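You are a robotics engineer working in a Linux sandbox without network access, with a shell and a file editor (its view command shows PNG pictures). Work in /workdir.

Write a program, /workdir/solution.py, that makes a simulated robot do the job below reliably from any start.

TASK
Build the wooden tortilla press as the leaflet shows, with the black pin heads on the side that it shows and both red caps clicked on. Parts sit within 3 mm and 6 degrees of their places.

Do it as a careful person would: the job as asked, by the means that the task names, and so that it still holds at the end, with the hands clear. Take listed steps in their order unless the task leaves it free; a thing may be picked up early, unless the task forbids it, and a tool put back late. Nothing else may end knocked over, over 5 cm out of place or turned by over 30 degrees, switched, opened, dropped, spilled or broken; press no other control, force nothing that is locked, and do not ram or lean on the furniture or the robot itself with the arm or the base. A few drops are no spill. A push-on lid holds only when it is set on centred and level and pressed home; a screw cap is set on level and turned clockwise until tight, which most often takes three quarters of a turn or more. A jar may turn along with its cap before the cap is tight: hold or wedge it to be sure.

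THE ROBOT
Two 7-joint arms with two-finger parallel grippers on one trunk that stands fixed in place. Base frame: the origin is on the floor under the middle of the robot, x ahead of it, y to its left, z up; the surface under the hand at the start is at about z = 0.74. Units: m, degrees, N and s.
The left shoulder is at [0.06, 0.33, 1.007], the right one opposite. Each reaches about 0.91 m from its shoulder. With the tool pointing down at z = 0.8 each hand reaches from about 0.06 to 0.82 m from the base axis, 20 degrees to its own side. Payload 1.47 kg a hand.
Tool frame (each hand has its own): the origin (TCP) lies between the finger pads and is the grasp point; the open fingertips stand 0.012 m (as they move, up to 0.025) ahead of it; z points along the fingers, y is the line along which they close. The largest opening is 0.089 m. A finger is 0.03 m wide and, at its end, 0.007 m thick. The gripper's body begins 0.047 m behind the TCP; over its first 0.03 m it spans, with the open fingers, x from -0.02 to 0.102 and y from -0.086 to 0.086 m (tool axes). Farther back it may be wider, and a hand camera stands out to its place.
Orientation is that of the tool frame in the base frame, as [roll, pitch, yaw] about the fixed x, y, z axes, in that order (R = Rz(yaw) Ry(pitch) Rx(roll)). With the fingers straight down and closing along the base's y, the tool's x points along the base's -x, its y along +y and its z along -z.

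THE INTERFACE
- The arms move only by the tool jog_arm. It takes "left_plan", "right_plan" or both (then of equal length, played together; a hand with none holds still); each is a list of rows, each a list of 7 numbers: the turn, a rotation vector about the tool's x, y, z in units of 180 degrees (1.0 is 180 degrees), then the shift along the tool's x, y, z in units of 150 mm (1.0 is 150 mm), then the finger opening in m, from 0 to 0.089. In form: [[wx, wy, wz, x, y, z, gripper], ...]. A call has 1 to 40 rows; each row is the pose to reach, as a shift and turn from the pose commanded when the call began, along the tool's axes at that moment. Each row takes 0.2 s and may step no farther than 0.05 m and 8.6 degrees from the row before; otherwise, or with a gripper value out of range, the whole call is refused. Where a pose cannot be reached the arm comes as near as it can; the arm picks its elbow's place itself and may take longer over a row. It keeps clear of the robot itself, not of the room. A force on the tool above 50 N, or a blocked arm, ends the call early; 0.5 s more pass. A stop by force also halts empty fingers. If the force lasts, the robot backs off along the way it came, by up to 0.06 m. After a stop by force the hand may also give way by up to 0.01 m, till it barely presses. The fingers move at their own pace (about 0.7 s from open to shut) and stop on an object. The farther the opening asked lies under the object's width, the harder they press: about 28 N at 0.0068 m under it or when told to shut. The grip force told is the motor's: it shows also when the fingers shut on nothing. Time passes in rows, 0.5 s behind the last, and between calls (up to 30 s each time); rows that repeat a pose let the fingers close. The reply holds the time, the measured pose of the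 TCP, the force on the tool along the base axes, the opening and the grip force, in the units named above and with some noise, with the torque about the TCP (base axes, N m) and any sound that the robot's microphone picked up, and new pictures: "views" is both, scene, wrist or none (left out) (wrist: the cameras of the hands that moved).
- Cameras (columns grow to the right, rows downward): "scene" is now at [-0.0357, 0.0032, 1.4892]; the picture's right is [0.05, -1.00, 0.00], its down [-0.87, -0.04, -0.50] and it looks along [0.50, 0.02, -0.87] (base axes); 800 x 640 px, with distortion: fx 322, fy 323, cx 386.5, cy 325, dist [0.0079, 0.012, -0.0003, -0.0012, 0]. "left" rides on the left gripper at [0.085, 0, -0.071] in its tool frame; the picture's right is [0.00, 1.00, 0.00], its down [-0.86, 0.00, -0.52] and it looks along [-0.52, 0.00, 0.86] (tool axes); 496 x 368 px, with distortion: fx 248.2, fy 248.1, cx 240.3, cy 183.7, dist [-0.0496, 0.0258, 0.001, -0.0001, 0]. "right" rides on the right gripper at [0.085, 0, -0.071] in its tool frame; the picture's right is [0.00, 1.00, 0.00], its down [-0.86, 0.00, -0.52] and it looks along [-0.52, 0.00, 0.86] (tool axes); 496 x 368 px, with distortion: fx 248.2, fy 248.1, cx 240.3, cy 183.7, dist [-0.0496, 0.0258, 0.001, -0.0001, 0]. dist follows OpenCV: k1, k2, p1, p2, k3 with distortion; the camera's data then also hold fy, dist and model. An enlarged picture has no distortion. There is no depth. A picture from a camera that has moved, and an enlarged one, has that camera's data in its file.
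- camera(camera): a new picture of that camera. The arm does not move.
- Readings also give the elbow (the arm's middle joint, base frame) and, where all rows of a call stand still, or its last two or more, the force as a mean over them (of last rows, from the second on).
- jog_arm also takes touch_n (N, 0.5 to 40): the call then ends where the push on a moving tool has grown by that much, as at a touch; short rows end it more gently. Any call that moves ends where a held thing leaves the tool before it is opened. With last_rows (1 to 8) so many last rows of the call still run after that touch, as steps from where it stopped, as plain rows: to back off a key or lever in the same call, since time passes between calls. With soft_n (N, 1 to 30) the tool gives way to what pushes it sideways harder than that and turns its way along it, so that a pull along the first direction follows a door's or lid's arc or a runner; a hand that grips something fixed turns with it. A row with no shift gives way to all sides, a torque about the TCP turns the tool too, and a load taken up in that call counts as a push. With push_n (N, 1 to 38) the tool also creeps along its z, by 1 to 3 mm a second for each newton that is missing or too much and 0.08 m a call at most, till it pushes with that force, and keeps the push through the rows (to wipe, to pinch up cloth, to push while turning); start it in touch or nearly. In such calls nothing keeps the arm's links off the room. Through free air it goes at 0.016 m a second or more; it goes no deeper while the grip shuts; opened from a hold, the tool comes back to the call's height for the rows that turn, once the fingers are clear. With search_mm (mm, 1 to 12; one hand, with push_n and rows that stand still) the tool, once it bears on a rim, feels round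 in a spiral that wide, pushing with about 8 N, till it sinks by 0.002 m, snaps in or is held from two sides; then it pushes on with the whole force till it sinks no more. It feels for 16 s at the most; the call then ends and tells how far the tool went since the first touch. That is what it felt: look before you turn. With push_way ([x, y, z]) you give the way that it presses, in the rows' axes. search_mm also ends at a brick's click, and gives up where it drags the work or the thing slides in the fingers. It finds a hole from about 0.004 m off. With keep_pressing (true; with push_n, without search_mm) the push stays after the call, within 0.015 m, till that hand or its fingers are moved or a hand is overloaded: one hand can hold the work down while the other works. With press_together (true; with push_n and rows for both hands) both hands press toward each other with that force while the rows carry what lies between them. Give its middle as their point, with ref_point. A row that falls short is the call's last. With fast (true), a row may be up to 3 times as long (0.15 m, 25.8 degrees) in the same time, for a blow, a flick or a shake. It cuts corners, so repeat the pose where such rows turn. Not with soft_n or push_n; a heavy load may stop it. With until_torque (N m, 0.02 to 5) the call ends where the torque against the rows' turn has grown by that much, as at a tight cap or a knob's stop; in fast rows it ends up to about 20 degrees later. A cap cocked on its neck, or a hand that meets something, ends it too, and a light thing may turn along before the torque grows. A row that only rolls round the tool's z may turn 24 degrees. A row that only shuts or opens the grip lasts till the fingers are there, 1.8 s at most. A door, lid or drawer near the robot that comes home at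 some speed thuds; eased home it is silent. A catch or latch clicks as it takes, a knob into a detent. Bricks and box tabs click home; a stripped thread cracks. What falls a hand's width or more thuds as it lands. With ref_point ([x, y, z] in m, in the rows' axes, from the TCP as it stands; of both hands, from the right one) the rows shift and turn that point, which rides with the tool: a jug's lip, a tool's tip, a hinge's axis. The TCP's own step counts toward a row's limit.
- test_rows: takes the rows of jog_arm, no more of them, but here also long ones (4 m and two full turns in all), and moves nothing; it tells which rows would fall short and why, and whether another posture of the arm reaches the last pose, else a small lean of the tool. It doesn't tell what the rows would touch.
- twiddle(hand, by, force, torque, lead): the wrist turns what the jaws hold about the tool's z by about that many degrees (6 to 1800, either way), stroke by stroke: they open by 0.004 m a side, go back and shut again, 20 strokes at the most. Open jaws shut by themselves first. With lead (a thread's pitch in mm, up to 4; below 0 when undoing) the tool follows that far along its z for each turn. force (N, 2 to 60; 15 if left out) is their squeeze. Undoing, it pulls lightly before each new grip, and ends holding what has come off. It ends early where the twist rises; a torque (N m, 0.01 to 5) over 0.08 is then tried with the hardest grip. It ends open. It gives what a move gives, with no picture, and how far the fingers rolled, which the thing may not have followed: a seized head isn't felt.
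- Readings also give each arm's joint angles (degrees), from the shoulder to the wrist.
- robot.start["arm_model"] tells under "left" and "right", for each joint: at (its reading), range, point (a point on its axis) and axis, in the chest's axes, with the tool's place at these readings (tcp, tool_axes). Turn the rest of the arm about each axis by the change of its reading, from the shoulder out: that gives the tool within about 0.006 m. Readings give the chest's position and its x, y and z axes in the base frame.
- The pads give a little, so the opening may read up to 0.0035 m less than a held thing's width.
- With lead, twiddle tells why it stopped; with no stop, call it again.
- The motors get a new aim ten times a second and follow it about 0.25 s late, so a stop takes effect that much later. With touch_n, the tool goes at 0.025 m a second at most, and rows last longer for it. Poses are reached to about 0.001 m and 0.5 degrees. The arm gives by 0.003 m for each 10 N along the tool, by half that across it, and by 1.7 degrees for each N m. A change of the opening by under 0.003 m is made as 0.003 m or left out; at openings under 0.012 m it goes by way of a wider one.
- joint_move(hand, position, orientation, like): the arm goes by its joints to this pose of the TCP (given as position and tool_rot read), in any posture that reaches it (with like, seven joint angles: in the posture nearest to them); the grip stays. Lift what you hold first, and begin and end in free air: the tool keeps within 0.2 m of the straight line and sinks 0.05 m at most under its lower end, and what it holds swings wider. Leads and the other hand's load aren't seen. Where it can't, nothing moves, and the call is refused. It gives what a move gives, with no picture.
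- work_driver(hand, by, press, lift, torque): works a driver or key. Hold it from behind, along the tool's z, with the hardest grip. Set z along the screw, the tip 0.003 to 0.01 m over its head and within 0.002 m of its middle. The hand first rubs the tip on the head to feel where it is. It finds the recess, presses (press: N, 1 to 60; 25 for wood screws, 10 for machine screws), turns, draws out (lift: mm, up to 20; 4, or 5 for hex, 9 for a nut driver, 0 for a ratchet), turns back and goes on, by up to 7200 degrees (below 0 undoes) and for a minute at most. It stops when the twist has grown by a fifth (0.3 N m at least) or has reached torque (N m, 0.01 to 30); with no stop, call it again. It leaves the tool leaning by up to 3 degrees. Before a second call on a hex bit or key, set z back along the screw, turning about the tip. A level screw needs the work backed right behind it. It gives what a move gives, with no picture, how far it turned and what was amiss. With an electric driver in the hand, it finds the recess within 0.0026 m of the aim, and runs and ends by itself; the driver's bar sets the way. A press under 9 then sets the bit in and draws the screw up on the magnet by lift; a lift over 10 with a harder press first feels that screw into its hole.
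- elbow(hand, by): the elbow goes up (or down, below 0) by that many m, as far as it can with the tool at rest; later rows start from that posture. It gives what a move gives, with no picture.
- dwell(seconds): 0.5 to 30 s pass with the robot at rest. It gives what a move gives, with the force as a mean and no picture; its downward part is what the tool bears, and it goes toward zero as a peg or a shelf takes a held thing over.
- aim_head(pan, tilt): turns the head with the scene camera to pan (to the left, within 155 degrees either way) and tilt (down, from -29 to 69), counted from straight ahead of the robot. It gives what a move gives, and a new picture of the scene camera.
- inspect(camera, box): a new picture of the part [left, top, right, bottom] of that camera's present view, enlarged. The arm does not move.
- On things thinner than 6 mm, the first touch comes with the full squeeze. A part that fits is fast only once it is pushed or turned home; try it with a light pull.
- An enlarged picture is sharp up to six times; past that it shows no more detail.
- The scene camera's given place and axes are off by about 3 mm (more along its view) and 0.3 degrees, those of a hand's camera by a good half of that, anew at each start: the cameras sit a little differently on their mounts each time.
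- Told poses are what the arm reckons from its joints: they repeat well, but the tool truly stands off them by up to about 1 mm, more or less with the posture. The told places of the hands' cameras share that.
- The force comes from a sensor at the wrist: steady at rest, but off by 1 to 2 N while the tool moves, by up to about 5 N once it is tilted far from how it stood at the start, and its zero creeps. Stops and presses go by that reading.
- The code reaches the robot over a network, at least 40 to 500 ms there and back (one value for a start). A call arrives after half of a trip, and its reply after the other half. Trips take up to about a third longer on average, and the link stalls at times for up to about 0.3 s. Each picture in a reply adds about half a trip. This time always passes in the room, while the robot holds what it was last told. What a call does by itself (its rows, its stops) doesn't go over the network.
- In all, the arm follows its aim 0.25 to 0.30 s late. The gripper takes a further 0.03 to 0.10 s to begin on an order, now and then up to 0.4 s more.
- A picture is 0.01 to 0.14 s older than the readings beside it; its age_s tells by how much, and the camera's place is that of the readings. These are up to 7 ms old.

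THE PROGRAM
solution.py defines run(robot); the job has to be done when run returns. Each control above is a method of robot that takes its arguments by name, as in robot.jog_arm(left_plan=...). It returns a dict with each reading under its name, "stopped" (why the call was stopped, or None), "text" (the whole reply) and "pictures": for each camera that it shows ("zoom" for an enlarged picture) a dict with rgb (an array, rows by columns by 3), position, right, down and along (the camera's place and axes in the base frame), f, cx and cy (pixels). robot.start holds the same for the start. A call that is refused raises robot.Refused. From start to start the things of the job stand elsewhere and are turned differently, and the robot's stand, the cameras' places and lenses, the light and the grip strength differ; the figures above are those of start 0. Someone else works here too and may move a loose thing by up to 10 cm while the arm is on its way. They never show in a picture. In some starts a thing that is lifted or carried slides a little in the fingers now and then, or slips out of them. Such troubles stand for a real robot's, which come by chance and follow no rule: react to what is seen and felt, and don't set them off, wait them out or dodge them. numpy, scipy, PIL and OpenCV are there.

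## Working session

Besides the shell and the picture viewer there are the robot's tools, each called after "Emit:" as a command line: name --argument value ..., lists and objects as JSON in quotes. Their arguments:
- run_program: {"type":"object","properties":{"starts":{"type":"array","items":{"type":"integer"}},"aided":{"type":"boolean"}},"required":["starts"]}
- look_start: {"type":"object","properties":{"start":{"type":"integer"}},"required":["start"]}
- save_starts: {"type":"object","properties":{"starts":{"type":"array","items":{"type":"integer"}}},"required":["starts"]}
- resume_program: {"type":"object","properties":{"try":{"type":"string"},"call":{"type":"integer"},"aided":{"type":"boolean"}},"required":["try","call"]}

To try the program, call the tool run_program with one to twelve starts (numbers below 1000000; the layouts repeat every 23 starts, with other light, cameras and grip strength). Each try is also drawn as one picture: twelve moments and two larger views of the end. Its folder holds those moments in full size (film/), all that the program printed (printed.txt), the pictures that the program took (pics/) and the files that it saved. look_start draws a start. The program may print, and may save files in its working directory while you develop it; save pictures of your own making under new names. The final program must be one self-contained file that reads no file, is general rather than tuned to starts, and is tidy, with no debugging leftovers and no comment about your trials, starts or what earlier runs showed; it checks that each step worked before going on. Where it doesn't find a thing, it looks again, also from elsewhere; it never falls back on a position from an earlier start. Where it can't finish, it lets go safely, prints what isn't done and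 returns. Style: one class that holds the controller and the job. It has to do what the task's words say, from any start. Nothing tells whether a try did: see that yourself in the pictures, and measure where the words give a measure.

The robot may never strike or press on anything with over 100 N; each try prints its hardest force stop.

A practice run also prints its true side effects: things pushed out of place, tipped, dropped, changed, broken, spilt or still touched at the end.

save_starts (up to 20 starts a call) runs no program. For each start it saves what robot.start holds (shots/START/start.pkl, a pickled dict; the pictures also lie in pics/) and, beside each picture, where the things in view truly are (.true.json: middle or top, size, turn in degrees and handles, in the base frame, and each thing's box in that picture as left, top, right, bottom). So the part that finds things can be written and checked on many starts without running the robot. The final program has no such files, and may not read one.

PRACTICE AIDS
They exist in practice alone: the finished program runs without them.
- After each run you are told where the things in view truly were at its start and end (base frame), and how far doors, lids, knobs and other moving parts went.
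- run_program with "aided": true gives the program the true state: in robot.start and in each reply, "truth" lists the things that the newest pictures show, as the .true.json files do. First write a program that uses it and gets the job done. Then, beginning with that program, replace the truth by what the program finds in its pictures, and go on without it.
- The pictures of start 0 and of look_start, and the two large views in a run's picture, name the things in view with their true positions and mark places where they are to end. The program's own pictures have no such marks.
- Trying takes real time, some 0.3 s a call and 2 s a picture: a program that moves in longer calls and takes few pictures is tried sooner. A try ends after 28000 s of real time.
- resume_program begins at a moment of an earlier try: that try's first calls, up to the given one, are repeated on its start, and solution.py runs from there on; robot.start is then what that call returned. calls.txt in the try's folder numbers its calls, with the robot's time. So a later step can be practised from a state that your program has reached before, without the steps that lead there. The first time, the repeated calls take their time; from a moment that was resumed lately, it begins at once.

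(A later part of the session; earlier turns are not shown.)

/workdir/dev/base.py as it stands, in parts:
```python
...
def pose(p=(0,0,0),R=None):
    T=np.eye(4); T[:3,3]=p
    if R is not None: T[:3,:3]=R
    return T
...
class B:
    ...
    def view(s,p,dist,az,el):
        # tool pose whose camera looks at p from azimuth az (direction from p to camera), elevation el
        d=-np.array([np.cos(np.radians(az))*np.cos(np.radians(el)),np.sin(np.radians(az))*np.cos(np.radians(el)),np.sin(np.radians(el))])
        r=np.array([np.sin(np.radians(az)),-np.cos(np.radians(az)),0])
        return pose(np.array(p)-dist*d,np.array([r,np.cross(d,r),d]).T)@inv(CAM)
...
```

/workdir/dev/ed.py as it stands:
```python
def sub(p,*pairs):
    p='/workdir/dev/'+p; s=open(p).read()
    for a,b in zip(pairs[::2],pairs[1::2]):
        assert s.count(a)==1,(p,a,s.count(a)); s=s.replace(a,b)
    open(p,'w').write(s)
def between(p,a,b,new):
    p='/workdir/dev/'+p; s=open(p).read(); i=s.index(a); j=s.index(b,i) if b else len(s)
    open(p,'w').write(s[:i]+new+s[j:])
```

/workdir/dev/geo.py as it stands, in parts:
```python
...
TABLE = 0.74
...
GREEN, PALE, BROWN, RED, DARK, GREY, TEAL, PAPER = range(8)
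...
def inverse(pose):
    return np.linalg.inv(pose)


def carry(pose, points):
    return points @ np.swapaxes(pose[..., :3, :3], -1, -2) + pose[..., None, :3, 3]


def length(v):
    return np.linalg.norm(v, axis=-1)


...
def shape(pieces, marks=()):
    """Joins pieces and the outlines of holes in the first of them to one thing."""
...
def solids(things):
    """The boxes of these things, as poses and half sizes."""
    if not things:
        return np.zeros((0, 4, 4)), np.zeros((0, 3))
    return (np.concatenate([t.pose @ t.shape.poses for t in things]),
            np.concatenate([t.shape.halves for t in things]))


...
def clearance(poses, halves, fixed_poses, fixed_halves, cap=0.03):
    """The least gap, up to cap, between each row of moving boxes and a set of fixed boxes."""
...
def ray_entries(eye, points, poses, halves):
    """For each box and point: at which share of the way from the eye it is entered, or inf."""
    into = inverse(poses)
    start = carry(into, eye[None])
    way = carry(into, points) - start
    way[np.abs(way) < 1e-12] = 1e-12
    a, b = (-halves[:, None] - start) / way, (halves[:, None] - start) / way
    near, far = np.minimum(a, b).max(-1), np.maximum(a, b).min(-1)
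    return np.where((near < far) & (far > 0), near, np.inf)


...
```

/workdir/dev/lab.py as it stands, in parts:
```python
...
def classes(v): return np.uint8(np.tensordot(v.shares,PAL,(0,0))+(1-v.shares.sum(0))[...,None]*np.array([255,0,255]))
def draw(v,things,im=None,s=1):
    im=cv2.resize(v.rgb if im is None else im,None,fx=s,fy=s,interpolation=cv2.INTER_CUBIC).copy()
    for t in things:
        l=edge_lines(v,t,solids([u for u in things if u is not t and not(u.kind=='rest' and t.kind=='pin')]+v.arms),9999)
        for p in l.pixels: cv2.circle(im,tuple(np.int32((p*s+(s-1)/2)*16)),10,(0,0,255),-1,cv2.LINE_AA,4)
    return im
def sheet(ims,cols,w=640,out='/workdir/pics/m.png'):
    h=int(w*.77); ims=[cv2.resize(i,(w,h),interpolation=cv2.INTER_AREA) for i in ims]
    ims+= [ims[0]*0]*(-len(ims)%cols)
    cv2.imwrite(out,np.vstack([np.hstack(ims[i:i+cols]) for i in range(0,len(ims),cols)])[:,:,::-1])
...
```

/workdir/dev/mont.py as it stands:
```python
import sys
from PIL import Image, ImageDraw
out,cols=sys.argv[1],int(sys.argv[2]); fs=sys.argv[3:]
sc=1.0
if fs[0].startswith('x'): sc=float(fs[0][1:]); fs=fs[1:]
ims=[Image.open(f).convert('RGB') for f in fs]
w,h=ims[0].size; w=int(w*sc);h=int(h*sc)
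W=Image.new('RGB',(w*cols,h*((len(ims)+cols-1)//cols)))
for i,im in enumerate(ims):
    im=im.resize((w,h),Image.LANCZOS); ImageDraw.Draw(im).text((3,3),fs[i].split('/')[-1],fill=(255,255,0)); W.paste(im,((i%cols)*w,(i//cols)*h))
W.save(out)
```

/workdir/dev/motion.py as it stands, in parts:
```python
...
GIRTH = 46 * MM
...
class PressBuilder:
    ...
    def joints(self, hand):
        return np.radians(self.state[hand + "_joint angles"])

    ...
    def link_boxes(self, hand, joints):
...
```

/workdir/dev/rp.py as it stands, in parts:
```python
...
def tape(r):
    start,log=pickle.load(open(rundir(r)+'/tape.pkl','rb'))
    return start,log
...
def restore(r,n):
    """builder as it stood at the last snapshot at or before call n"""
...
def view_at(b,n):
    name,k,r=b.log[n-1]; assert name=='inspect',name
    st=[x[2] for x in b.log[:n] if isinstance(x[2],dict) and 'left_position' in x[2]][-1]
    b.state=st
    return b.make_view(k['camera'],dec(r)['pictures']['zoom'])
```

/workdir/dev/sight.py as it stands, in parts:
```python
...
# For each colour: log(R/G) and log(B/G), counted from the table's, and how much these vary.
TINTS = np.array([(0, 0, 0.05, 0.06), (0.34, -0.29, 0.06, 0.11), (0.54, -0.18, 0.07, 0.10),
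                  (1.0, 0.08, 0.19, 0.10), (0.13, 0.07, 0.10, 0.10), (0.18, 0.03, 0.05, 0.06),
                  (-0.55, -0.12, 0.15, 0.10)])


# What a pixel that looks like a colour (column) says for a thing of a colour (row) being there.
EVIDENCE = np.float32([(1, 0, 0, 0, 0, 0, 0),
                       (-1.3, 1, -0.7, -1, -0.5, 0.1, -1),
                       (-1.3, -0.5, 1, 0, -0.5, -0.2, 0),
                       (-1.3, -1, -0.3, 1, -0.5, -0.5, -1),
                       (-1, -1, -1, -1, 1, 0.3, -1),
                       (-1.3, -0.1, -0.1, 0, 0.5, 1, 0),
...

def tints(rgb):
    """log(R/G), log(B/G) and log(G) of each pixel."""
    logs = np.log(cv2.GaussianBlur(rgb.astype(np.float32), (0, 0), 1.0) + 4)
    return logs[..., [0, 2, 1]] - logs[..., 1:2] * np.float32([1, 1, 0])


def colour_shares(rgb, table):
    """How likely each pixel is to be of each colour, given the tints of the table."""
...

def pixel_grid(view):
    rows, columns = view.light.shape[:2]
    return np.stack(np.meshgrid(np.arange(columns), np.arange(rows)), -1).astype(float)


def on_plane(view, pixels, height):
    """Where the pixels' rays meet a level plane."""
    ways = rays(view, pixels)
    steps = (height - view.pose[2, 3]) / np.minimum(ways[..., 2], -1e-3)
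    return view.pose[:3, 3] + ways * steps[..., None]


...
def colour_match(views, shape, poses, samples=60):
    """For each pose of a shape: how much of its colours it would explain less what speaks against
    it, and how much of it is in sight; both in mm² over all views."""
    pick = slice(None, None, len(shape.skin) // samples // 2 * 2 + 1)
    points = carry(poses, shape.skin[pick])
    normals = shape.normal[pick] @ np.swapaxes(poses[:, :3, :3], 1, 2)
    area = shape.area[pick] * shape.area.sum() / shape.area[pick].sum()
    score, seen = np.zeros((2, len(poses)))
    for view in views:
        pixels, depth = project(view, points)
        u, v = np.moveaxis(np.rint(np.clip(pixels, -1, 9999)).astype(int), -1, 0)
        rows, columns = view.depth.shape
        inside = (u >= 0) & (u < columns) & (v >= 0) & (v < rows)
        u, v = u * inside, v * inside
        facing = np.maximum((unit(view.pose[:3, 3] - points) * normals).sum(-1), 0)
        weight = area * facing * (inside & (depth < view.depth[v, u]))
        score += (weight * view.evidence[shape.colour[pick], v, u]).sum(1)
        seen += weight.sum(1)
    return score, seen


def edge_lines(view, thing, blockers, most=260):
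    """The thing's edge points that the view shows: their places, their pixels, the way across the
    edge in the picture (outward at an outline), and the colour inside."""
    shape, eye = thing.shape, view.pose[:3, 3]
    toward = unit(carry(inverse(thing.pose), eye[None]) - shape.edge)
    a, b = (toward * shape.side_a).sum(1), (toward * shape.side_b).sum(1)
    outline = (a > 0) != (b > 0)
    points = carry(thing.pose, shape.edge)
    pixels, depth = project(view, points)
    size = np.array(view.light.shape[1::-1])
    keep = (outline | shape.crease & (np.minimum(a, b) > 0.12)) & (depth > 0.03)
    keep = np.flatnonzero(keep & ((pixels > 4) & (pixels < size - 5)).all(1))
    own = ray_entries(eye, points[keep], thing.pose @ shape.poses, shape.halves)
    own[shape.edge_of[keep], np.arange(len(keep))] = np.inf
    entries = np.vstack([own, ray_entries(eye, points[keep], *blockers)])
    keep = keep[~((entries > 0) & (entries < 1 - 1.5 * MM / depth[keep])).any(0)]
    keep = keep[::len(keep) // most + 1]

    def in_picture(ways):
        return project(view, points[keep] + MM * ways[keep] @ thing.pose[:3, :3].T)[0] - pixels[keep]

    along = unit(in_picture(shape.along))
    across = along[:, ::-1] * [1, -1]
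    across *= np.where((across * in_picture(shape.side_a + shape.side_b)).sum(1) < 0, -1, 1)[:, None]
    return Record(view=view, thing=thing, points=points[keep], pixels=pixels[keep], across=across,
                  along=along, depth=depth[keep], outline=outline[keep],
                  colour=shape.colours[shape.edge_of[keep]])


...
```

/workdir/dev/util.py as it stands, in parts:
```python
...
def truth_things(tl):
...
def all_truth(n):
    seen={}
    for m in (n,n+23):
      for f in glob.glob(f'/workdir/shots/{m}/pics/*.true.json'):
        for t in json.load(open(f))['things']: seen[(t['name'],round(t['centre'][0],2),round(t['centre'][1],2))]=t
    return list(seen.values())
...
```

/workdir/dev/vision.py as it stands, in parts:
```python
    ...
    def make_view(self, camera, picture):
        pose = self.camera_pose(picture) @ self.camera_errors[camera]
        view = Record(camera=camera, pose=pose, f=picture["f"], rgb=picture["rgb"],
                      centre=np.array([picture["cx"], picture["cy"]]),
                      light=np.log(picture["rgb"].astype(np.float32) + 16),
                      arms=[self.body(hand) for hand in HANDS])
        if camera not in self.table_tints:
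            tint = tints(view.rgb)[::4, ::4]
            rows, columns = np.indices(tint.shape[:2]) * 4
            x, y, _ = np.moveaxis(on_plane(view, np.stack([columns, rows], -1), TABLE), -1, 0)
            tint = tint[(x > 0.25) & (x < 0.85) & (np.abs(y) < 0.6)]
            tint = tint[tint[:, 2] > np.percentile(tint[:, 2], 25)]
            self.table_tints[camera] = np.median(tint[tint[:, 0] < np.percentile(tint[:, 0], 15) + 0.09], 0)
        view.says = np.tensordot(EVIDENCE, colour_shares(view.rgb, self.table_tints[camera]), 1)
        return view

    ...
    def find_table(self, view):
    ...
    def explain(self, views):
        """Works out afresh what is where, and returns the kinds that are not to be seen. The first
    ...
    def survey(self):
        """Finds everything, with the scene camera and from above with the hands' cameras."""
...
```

```bash
cd /workdir/dev && R=/workdir/runs/013_start12; Q=/workdir/runs/013_start4; python3 mont.py /workdir/pics/m.png 3 $R/v182_part.jpg $R/v202_load.jpg $R/v348_part.jpg $Q/v335_load.jpg $Q/v346_part.jpg $Q/v367_load.jpg
```

```text
(no output)
```

View /workdir/pics/m.png

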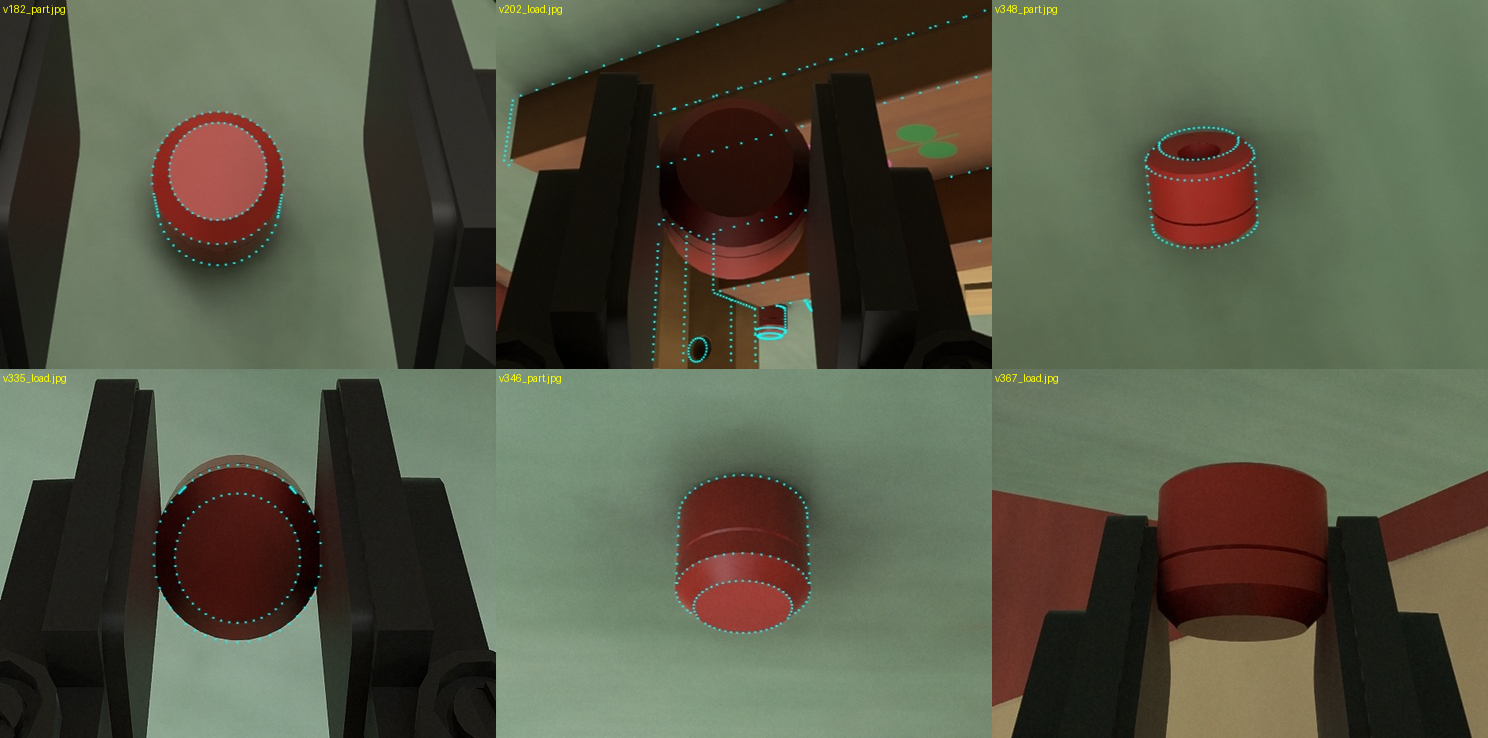

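```bash
cd /workdir/dev && ./lg 013_start1 0 45 200;  ./lg 013_start1 205 270 200; cat /workdir/runs/013_start1/printed.txt; sed -n 1,30p /workdir/runs/013_start1/calls.txt | cut -c1-110; ls /workdir/runs/013_start1/v2*
```

```text
18 setback the board or the leaflet is not to be seen
205 load pin [0.42 0.38 0.34] [0 0.5 0 | 0.3 0.2 0]
206 press 0.71 [-0.2 -0.1 0.1 | 0 0 0.2] [boa:11:0.73 lid:37:0.7]
209 fed pin 0 -0.5 [-0.3 2. -0.1] None
213 press 0.7 [0.2 0.5 0 | 0 0 -0.2] [boa:12:0.67 lid:31:0.79 pin:53:0.66]
213 seated pin 0.66 53 [-0.3 -1.2 0.6 | -0.2 2.8 0]
214 move cap right 6.3 True [ 0.87 0.253 -0.423 0.486 0.361 0.767] [-0.228 0.427 -0.875 0.589 -0.008 0.82 ]
219 part cap 0.81 121 [1.8 0.5 -0.3 | 0 0.1 0]
221 part cap 0.79 126 [-0.4 0.3 -0.1 | 0 0 0]
224 setback the fingers did not get hold of the cap
242 setback the board or the leaflet is not to be seen
Setback: the board or the leaflet is not to be seen.
Setback: the fingers did not get hold of the cap.
Setback: the board or the leaflet is not to be seen.
Setback: the arm found no way to the cap's place.
Not done: cap, lever, pin, cap
1 1.5 s jog_arm
2 2.7 s jog_arm
3 3.9 s jog_arm
4 6.4 s joint_move
5 7.6 s jog_arm
6 9.6 s joint_move
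7 10.8 s aim_head
8 11.2 s inspect
9 11.8 s inspect
10 12.5 s inspect
11 19.8 s aim_head
12 20.2 s inspect
13 20.8 s inspect
14 21.4 s inspect
15 28.3 s aim_head
16 28.6 s inspect
17 29.2 s inspect
18 29.8 s inspect
19 37.1 s jog_arm
20 38.2 s jog_arm
21 39.5 s aim_head
22 39.8 s inspect
23 40.4 s inspect
24 41.0 s inspect
25 50.0 s joint_move
26 50.2 s inspect
27 50.7 s inspect
28 54.1 s joint_move
29 56.4 s joint_move
30 56.6 s inspect
/workdir/runs/013_start1/v201_load.jpg
/workdir/runs/013_start1/v202_press.jpg
/workdir/runs/013_start1/v205_load.jpg
/workdir/runs/013_start1/v206_press.jpg
/workdir/runs/013_start1/v213_press.jpg
/workdir/runs/013_start1/v219_part.jpg
/workdir/runs/013_start1/v221_part.jpg
/workdir/runs/013_start1/v275_survey.jpg
/workdir/runs/013_start1/v278_part.jpg
/workdir/runs/013_start1/v280_part.jpg
/workdir/runs/013_start1/v285_load.jpg
/workdir/runs/013_start1/v294_part.jpg
/workdir/runs/013_start1/v296_part.jpg
```

```bash
cd /workdir/dev && cat > /tmp/a.py <<'E'
exec(open('/workdir/dev/rp.py').read())
start,log=tape('013_start1')
for n in range(219,227):
    name,k,r=log[n-1]
    if isinstance(r,dict) and 'right_position' in r: print(n,name,r['right_position'],r['right_tool_rot'],r['right_width'],r['right_grasp_force'],r['right_wrist_force'],r['stopped'])
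b=restore('013_start1',9)
vs=[view_at(b,n) for n in (8,9,10)]
b.find_table(vs[0]); print(b.table.pose[:2,3],b.table.half)
m=b.explain(vs); print(m,[(t.kind,t.pose[:3,3],round(t.support,2)) for t in b.things])
ims=[draw(v,b.things) for v in vs]
b=restore('013_start1',220); v=view_at(b,221); ims.append(draw(v,b.things))
sheet(ims,2,700)
E
python3 /tmp/a.py
```

```text
220 jog_arm [0.4833, 0.3609, 0.8112] [-179.9, -65.1, 16.0] 0.0377 0.0 [0.1, 0.5, 0.5] None
222 jog_arm [0.4863, 0.3664, 0.7833] [-177.4, -66.0, 13.8] 0.0377 0.1 [-0.4, 0.4, 0.3] None
223 jog_arm [0.487, 0.3657, 0.7829] [-177.0, -66.2, 13.5] 0.0 22.7 [0.0, 0.6, 0.1] None
224 jog_arm [0.4875, 0.3666, 0.7842] [-177.5, -66.4, 14.1] 0.0379 0.1 [-0.3, 0.5, 0.5] None
225 jog_arm [0.4863, 0.3623, 0.8603] [-179.8, -65.3, 16.1] 0.0379 0.1 [0.2, 0.4, 0.3] None
226 jog_arm [0.4864, 0.3626, 0.861] [-179.6, -65.4, 16.0] 0.0379 0.2 [0.0, 0.2, 0.2] None
[0.529 0.058] [0.355 0.649]
['leaflet', 'block', 'rest', 'pin', 'pin', 'cap'] [('board', array([0.675, 0.055, 0.739]), np.float64(0.81)), ('lid', array([ 0.632, -0.164,  0.739]), np.float64(0.74)), ('lever', array([ 0.617, -0.351,  0.74 ]), np.float64(0.46)), ('tall post', array([0.429, 0.339, 0.74 ]), np.float64(0.81)), ('short post', array([0.82 , 0.385, 0.74 ]), np.float64(0.76)), ('short post', array([0.473, 0.234, 0.74 ]), np.float64(0.56)), ('tall post', array([0.709, 0.165, 0.757]), np.float64(0.44)), ('cap', array([0.821, 0.222, 0.74 ]), np.float64(0.66))]
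```

View /workdir/pics/m.png

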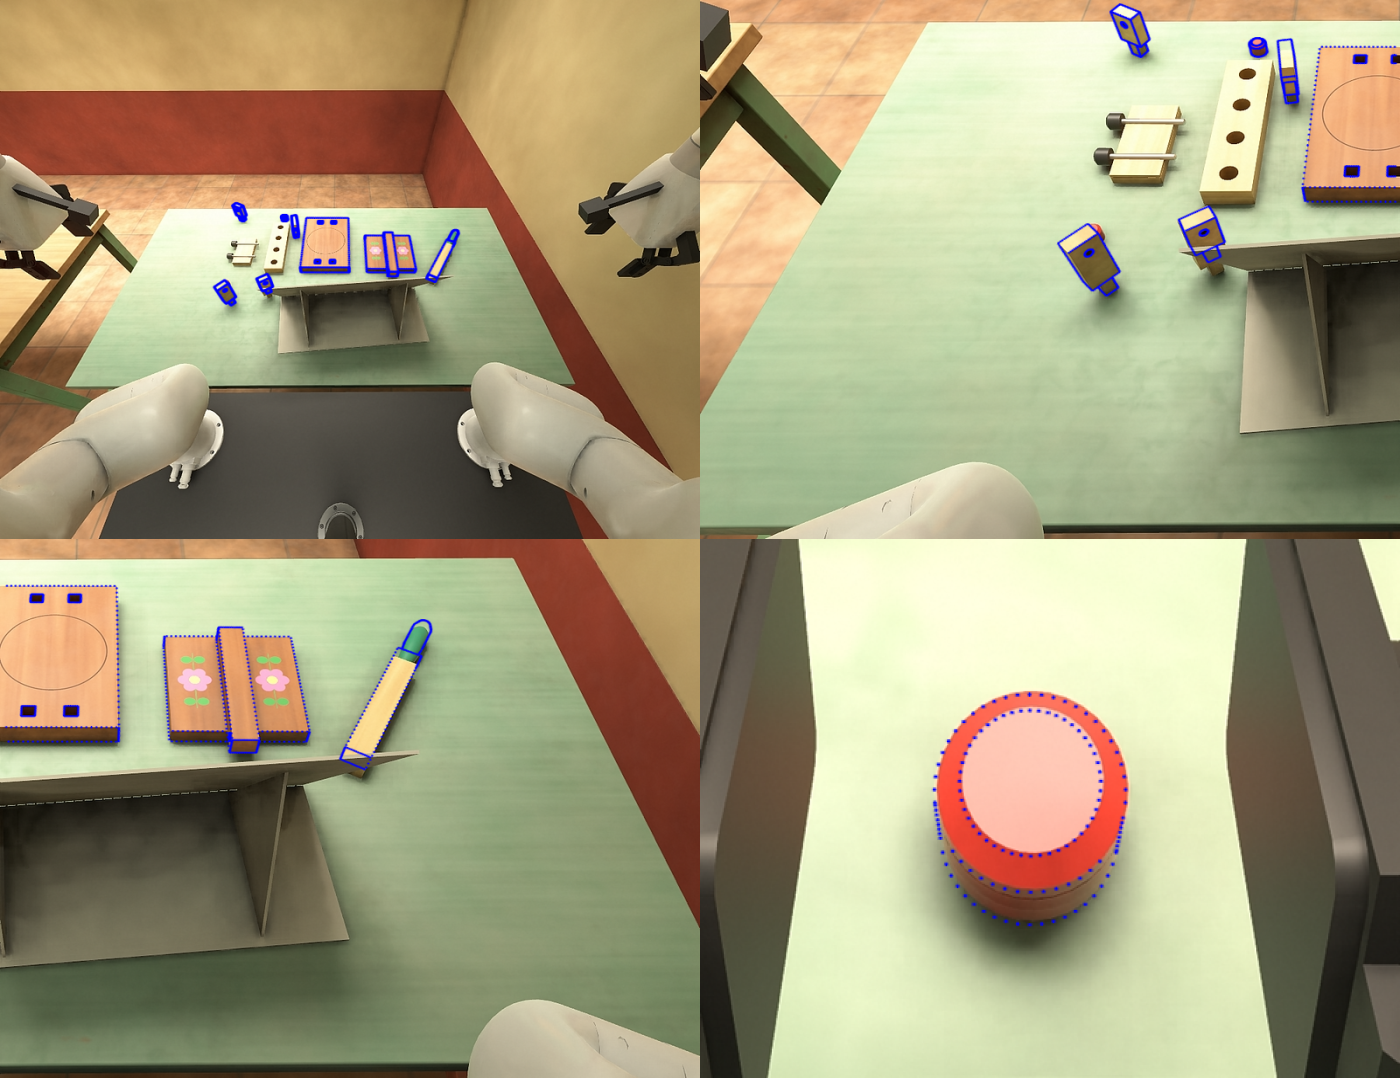

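```bash
cd /workdir/dev && cat > /tmp/a.py <<'E'
exec(open('/workdir/dev/rp.py').read())
start,log=tape('013_start1')
name,k,r=log[221]; print(r['text'][:1500]); print(k['right_plan'][-1], len(k['right_plan']))
b=restore('013_start1',220)
L=[t for t in b.things if t.kind=='leaflet'][0]
print(L.pose, L.support)
T=[t for t in truth_things(all_truth(1)) if t.kind=='leaflet'][0]; print(T.pose)
print([t for t in all_truth(1) if t['name']=='leaflet'])
for n in (220,222):
    b.state=log[n-1][2]
    q=b.joints('right')[None]; P,H=b.link_boxes('right',q)
    for LL in (L,T):
        print(n,[round((clearance(P[:,i:i+1],H[i:i+1],*solids([LL]),0.2)[0]-GIRTH)*1e3) for i in range(8)])
E
python3 /tmp/a.py; grep things /workdir/runs/013_start1/log.txt | cut -c1-700
```

```text
time: 509.4
left_position: [0.2898, 0.4501, 1.1505]
left_tool_rot: [-179.9, -0.1, -90.0]
left_wrist_force: [0.1, -0.2, 0.2]
left_ft_torque: [0.04, 0.01, 0.01]
left_width: 0.0343
left_grasp_force: 0.0
left_joint angles: [-25.5, -38.9, -1.3, 120.1, -0.7, 98.7, -116.6]
left_elbow: [-0.0698, 0.269, 1.2679]
right_position: [0.4863, 0.3664, 0.7833]
right_tool_rot: [-177.4, -66.0, 13.8]
right_wrist_force: [-0.4, 0.4, 0.3]
right_ft_torque: [-0.06, 0.02, -0.1]
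right_width: 0.0377
right_grasp_force: 0.1
right_joint angles: [68.2, 72.2, -3.0, 52.8, -87.5, 43.3, 117.3]
right_elbow: [0.1722, -0.057, 1.0469]
right joints allow a turn about the tool's z of: [50.0, -290.0]
the right forearm leant on something, up to 26 N
chest position: [-0.0004, -0.0003, 1.007]
chest axes: [[1.0, 0.0, 0.0004], [0.0, 1.0, 0.0002], [-0.0004, -0.0002, 1.0]]
head pan, tilt: [-0.1, 52.9]
[0.00048483646541577216, -0.00019321961920726988, -0.0002800966386114426, -0.26460316211996293, 0.007490885380687465, 0.1290182309967408, 0.038] 13
[[-0.997  0.079  0.006  0.284]
 [-0.079 -0.997  0.005 -0.038]
 [ 0.006  0.005  1.     0.741]
 [ 0.     0.     0.     1.   ]] 0.3814277879402127
[[ 0.996 -0.087  0.     0.469]
 [ 0.087  0.996  0.    -0.024]
 [ 0.     0.     1.     0.74 ]
 [ 0.     0.     0.     1.   ]]
[{'name': 'leaflet', 'centre': [0.38, -0.032, 0.873], 'size': [0.42, 0.193, 0.265], 'yaw': 95.0, 'tilt': 0, 'foot_top_z': [0.74, 1.005], 'box': [-21, -10, 139, 151]}]
220 [154, 154, 154, 154, 80, 44, 26, 93]
220 [145, 119, 78, 54, -21, -22, 21, 96]
222 [154, 154, 154, 145, 62, 33, 26, 93]
222 [116, 88, 68, 44, -9, -22, 28, 102]
53 things [lea:0.284,-0.038,0.741:z1.0:0.38 boa:0.684,0.052,0.739:z1.0:0.72 lid:0.639,-0.168,0.740:z1.0:0.72 lev:0.610,-0.347,0.741:z1.0:0.70 res:0.613,0.222,0.740:z1.0:0.33 pin:0.620,0.370,0.754:z0.0:0.44 pin:0.679,0.369,0.754:z0.0:0.46 tal:0.437,0.336,0.740:z1.0:0.72 tal:0.462,0.223,0.740:z1.0:0.72 sho:0.831,0.383,0.738:z1.0:0.60 sho:0.735,0.163,0.740:z1.0:0.50 cap:0.506,0.367,0.740:z1.0:0.72]
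275 things [lea:0.476,-0.028,0.741:z1.0:0.58 boa:0.684,0.053,0.739:z1.0:0.50 sho:0.584,0.079,0.744:z1.0:0.64 sho:0.584,0.030,0.744:z1.0:0.60 tal:0.784,0.076,0.743:z1.0:0.53 tal:0.784,0.026,0.743:z1.0:0.52 lid:0.684,0.053,0.767:z1.0:0.59 pin:0.585,0.088,0.800:z0.0:0.39 lev:0.610,-0.347,0.741:z1.0:0.70 res:0.616,0.221,0.746:z1.0:0.44 pin:0.621,0.370,0.754:z0.0:0.47 cap:0.506,0.367,0.739:z1.0:0.68]
```

```bash
cd /workdir/dev && cat > /tmp/a.py <<'E'
exec(open('/workdir/dev/rp.py').read())
b=restore('013_start1',9)
vs=[view_at(b,n) for n in (8,9)]
print(b.table_tints)
ims=[]
for v in vs:
    v.shares=colour_shares(v.rgb,b.table_tints['scene']); ims.append(classes(v))
v=vs[1]; print(v.rgb.shape)
for name,(x,y) in dict(table1=(300,100),table2=(100,400),table3=(460,40),block=(635,130),block2=(605,205),rest=(515,165),post=(440,280),board=(750,130),base=(680,450),back=(740,310)).items(): print(name,v.rgb[y-2:y+3,x-2:x+3].mean((0,1)))
sheet(ims,2,640)
for n in range(23):
    T=truth_things(all_truth(n)); L=[t for t in T if t.kind=='leaflet']; B=[t for t in T if t.kind=='board']
    if L and B: d=between(L[0].pose,B[0].pose); print(n,L[0].pose[:2,3],round(np.degrees(np.arctan2(L[0].pose[1,0],L[0].pose[0,0]))),(d[:2]*1e3).round(),round(np.degrees(d[5])),end=' | ')
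E
python3 /tmp/a.py
```

```text
{'scene': array([-0.081, -0.231,  5.377], dtype=float32)}
(640, 800, 3)
table1 [230.12 246.96 204.64]
table2 [191.   212.36 167.32]
table3 [249.72 253.84 229.72]
block [253.16 252.72 205.08]
block2 [80.28 49.04 16.2 ]
rest [252.76 253.28 211.68]
post [252.64 224.92 158.12]
board [242.64 174.04 122.28]
base [129.28 122.44  97.64]
back [39.04 33.28 19.84]
0 [0.634 0.024] 176 [219.  44.] -176 | 1 [ 0.469 -0.024] 5 [220.  56.] 175 | 2 [ 0.461 -0.088] 5 [195.  45.] -178 | 4 [ 0.394 -0.171] -2 [314. 136.] -179 | 7 [0.7   0.014] -180 [284. -80.] -172 | 9 [ 0.442 -0.002] 4 [184.   9.] -1 | 11 [0.694 0.039] 178 [301.  83.] -176 | 13 [ 0.473 -0.001] -11 [199. 165.] -163 | 14 [0.652 0.113] 178 [237. 142.] -179 | 16 [0.742 0.028] 178 [248. -18.] 180 | 17 [0.667 0.134] -173 [249.   4.] 173 | 19 [0.484 0.091] -5 [230.  40.] 16 | 22 [0.434 0.104] 14 [ 226. -112.] 166 | 
```

View /workdir/pics/m.png

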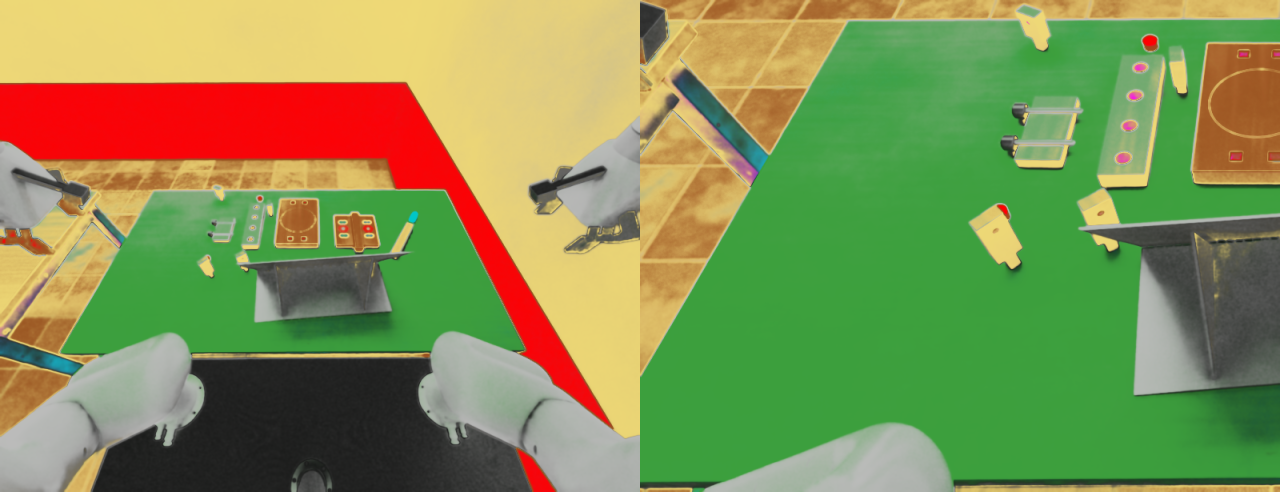

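```bash
cd /workdir/dev && cat > /tmp/e.py <<'E'
from ed import *
between('sight.py','def tints(rgb):','def pixel_grid','''def tints(levels):
    """log(R/G), log(B/G) and log(G) of each pixel."""
    logs = np.log(levels + 4)
    return logs[..., [0, 2, 1]] - logs[..., 1:2] * np.float32([1, 1, 0])


def burn(light):
    """The levels that a camera shows for this light, and their slope: it flattens out toward white."""
    over = np.tanh(np.maximum(light - 213, 0) / 41)
    return np.minimum(light, 213) + 41 * over, 1 - over ** 2


def unburn(levels):
    return np.minimum(levels, 213) + 41 * np.arctanh(np.clip((levels - 213) / 41, 0, 0.96))


def colour_shares(levels, table):
    """How likely each pixel is to be of each colour, given the tints of the table."""
    tint, blue = tints(levels), unburn(levels[..., 2:]) + 4
    noise = 2.0 * np.exp(-tint[..., 2:]) + 0.006
    odds = []
    for colour in TINTS:
        red_green, blue_green = colour[:2] + table[:2]
        shown, slope = burn(blue * np.exp(np.float32([red_green, 0, blue_green]) - blue_green) - 4)
        sigma = np.hypot(colour[2:] * slope[..., 1:2], noise)
        miss = (tint - tints(shown))[..., :2] / sigma
        odds.append((1 + (miss ** 2).sum(-1) / 6) ** -4 / np.sqrt(sigma.prod(-1)))
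    dark = 1 / (1 + np.exp(np.clip((tint[..., 2] - table[2] + 0.7) / 0.12, -30, 30)))
    odds[DARK] *= 2 * dark
    odds[GREEN] *= 1 - 0.7 * dark
    odds = np.array(odds, np.float32)
    return odds / (odds.sum(0) + 0.02)


''')
sub('sight.py','TINTS = np.array([','TINTS = np.float32([',
'''                  (1.0, 0.08, 0.19, 0.10), (0.13, 0.07, 0.10, 0.10), (0.18, 0.03, 0.05, 0.06),
                  (-0.55, -0.12, 0.15, 0.10)])

''','''                    (1.0, 0.08, 0.19, 0.10), (0.13, 0.07, 0.10, 0.10), (0.18, 0.03, 0.05, 0.06),
                    (-0.55, -0.12, 0.15, 0.10)])
''',
'''        weight = area * facing * (inside & (depth < view.depth[v, u]))
''','''        weight = area * facing * (inside & (depth < view.depth[v, u]))
        if len(shape.halves) > 1:
            eyes = carry(inverse(poses), view.pose[None, :3, 3])
            entries = ray_entries(eyes, shape.skin[pick], shape.poses[:1], shape.halves[:1])
            weight *= (entries > 1) | (shape.skin_of[pick] == 0)
''',
'''    keep = keep[::len(keep) // most + 1]
''','''    spans = length(np.cross(shape.along[keep], toward[keep]))
    keep = keep[np.diff(np.rint(spans.cumsum() * most / max(most, spans.sum())), prepend=0) > 0]
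''')
sub('geo.py','''    """For each box and point: at which share of the way from the eye it is entered, or inf."""
    into = inverse(poses)
    start = carry(into, eye[None])
''','''    """For each box (or eye) and point: at which share of the way from the eye to the point the box
    is entered, or inf."""
    into = inverse(poses)
    start = carry(into, eye[..., None, :])
''')
sub('sight.py','eyes = carry(inverse(poses), view.pose[None, :3, 3])','eyes = carry(inverse(poses), view.pose[None, :3, 3])[:, 0]')
between('vision.py','        if camera not in self.table_tints:','        return view','''        levels = cv2.GaussianBlur(view.rgb.astype(np.float32), (0, 0), 1.0)
        if camera not in self.table_tints:
            x, y, _ = np.moveaxis(on_plane(view, pixel_grid(view), TABLE), -1, 0)
            tint = tints(unburn(levels[(x > 0.25) & (x < 0.85) & (np.abs(y) < 0.6)]))
            dim, middling = np.percentile(tint[:, 2], [25, 35])
            tint = tint[(tint[:, 2] > min(dim, 5.3)) & (tint[:, 2] < max(middling, 5.55))]
            greenest = tint[:, 0] < np.percentile(tint[:, 0], 15) + 0.09
            self.table_tints[camera] = np.median(tint[greenest], 0)
        view.says = np.tensordot(EVIDENCE, colour_shares(levels, self.table_tints[camera]), 1)
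''')
E
python3 /tmp/e.py; cat > /tmp/a.py <<'E'
exec(open('/workdir/dev/rp.py').read())
ims=[]
def cl(b,v):
    v.shares=colour_shares(cv2.GaussianBlur(v.rgb.astype(np.float32), (0, 0), 1.0),b.table_tints[v.camera]); return classes(v)
b=restore('013_start1',9); b.table_tints={}
vs=[view_at(b,n) for n in (8,9,10,26)]
print(b.table_tints)
ims+=[cl(b,vs[1]),cl(b,vs[3])]
b,vs,tr=survey(5); print(b.table_tints)
ims+=[cl(b,vs[1]),cl(b,vs[2]),cl(b,vs[3])]
b,vs,tr=survey(12); print(b.table_tints)
ims+=[cl(b,vs[2])]
sheet(ims,3,500)
E
python3 /tmp/a.py
```

```text
{'scene': array([-0.081, -0.231,  5.377], dtype=float32), 'left': array([-0.056, -0.184,  5.418], dtype=float32)}
{'scene': array([-0.174, -0.041,  5.249], dtype=float32), 'left': array([-0.074, -0.088,  5.121], dtype=float32), 'right': array([-0.215, -0.037,  5.324], dtype=float32)}Traceback (most recent call last):
  File "/tmp/e.py", line 1, in <module>
    from ed import *
ModuleNotFoundError: No module named 'ed'
Traceback (most recent call last):
  File "/tmp/a.py", line 11, in <module>
    b,vs,tr=survey(12); print(b.table_tints)
            ~~~~~~^^^^
  File "<string>", line 8, in survey
IndexError: list index out of range
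```

View /workdir/pics/m.png

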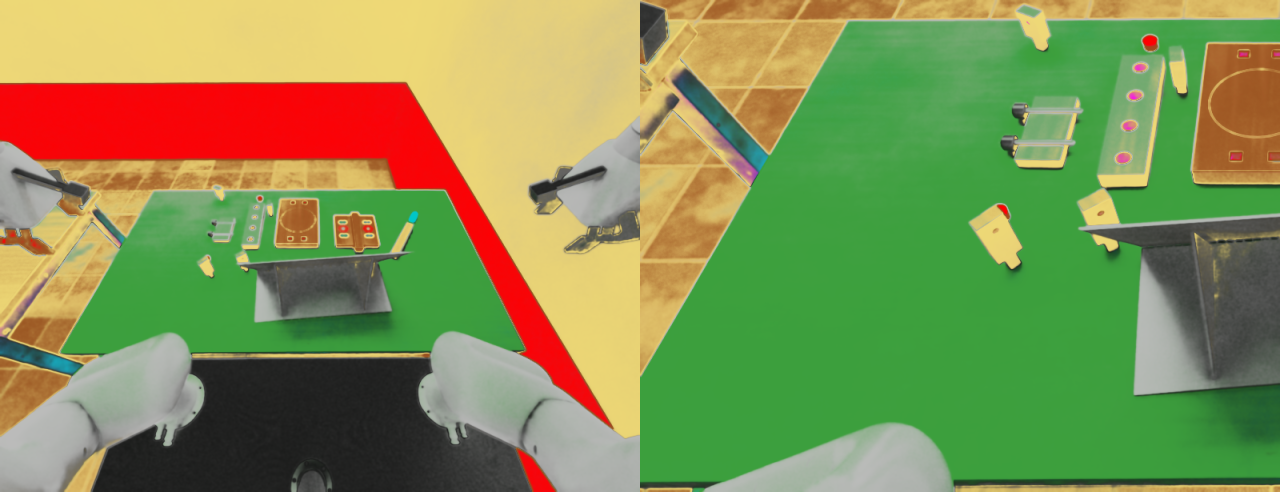

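```bash
cd /workdir/dev && export PYTHONPATH=/workdir/dev && python3 /tmp/e.py && ls /workdir/runs/*/survey.pkl | tr '\n' ' '; sed -i 's/survey(12)/survey(20)/' /tmp/a.py && python3 /tmp/a.py
```

```text
/workdir/runs/006_start0/survey.pkl /workdir/runs/006_start1/survey.pkl /workdir/runs/007_start10/survey.pkl /workdir/runs/007_start11/survey.pkl /workdir/runs/007_start19/survey.pkl /workdir/runs/007_start2/survey.pkl /workdir/runs/007_start20/survey.pkl /workdir/runs/007_start21/survey.pkl /workdir/runs/007_start4/survey.pkl /workdir/runs/007_start5/survey.pkl /workdir/runs/007_start6/survey.pkl Traceback (most recent call last):
  File "/tmp/a.py", line 1, in <module>
    exec(open('/workdir/dev/rp.py').read())
    ~~~~^^^^^^^^^^^^^^^^^^^^^^^^^^^^^^^^^^^
  File "<string>", line 2, in <module>
  File "<string>", line 10, in <module>
ModuleNotFoundError: No module named 'cv2'
```

View /workdir/pics/m.png

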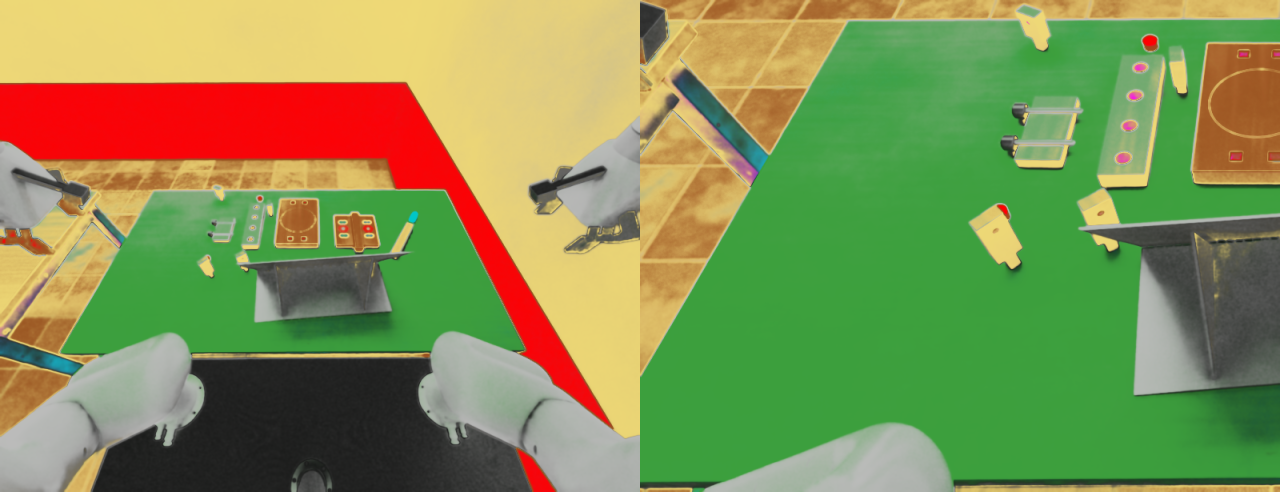

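```bash
cd /workdir/dev && cp ed.py /tmp/ed.py && python3 /tmp/a.py
```

```text
{'scene': array([-0.087, -0.238,  5.345], dtype=float32), 'left': array([-0.061, -0.185,  5.42 ], dtype=float32)}
{'scene': array([-0.174, -0.041,  5.252], dtype=float32), 'left': array([-0.074, -0.088,  5.12 ], dtype=float32), 'right': array([-0.218, -0.039,  5.318], dtype=float32)}
{'scene': array([-0.121, -0.199,  5.002], dtype=float32), 'left': array([-0.127, -0.217,  4.922], dtype=float32), 'right': array([-0.122, -0.142,  4.987], dtype=float32)}
```

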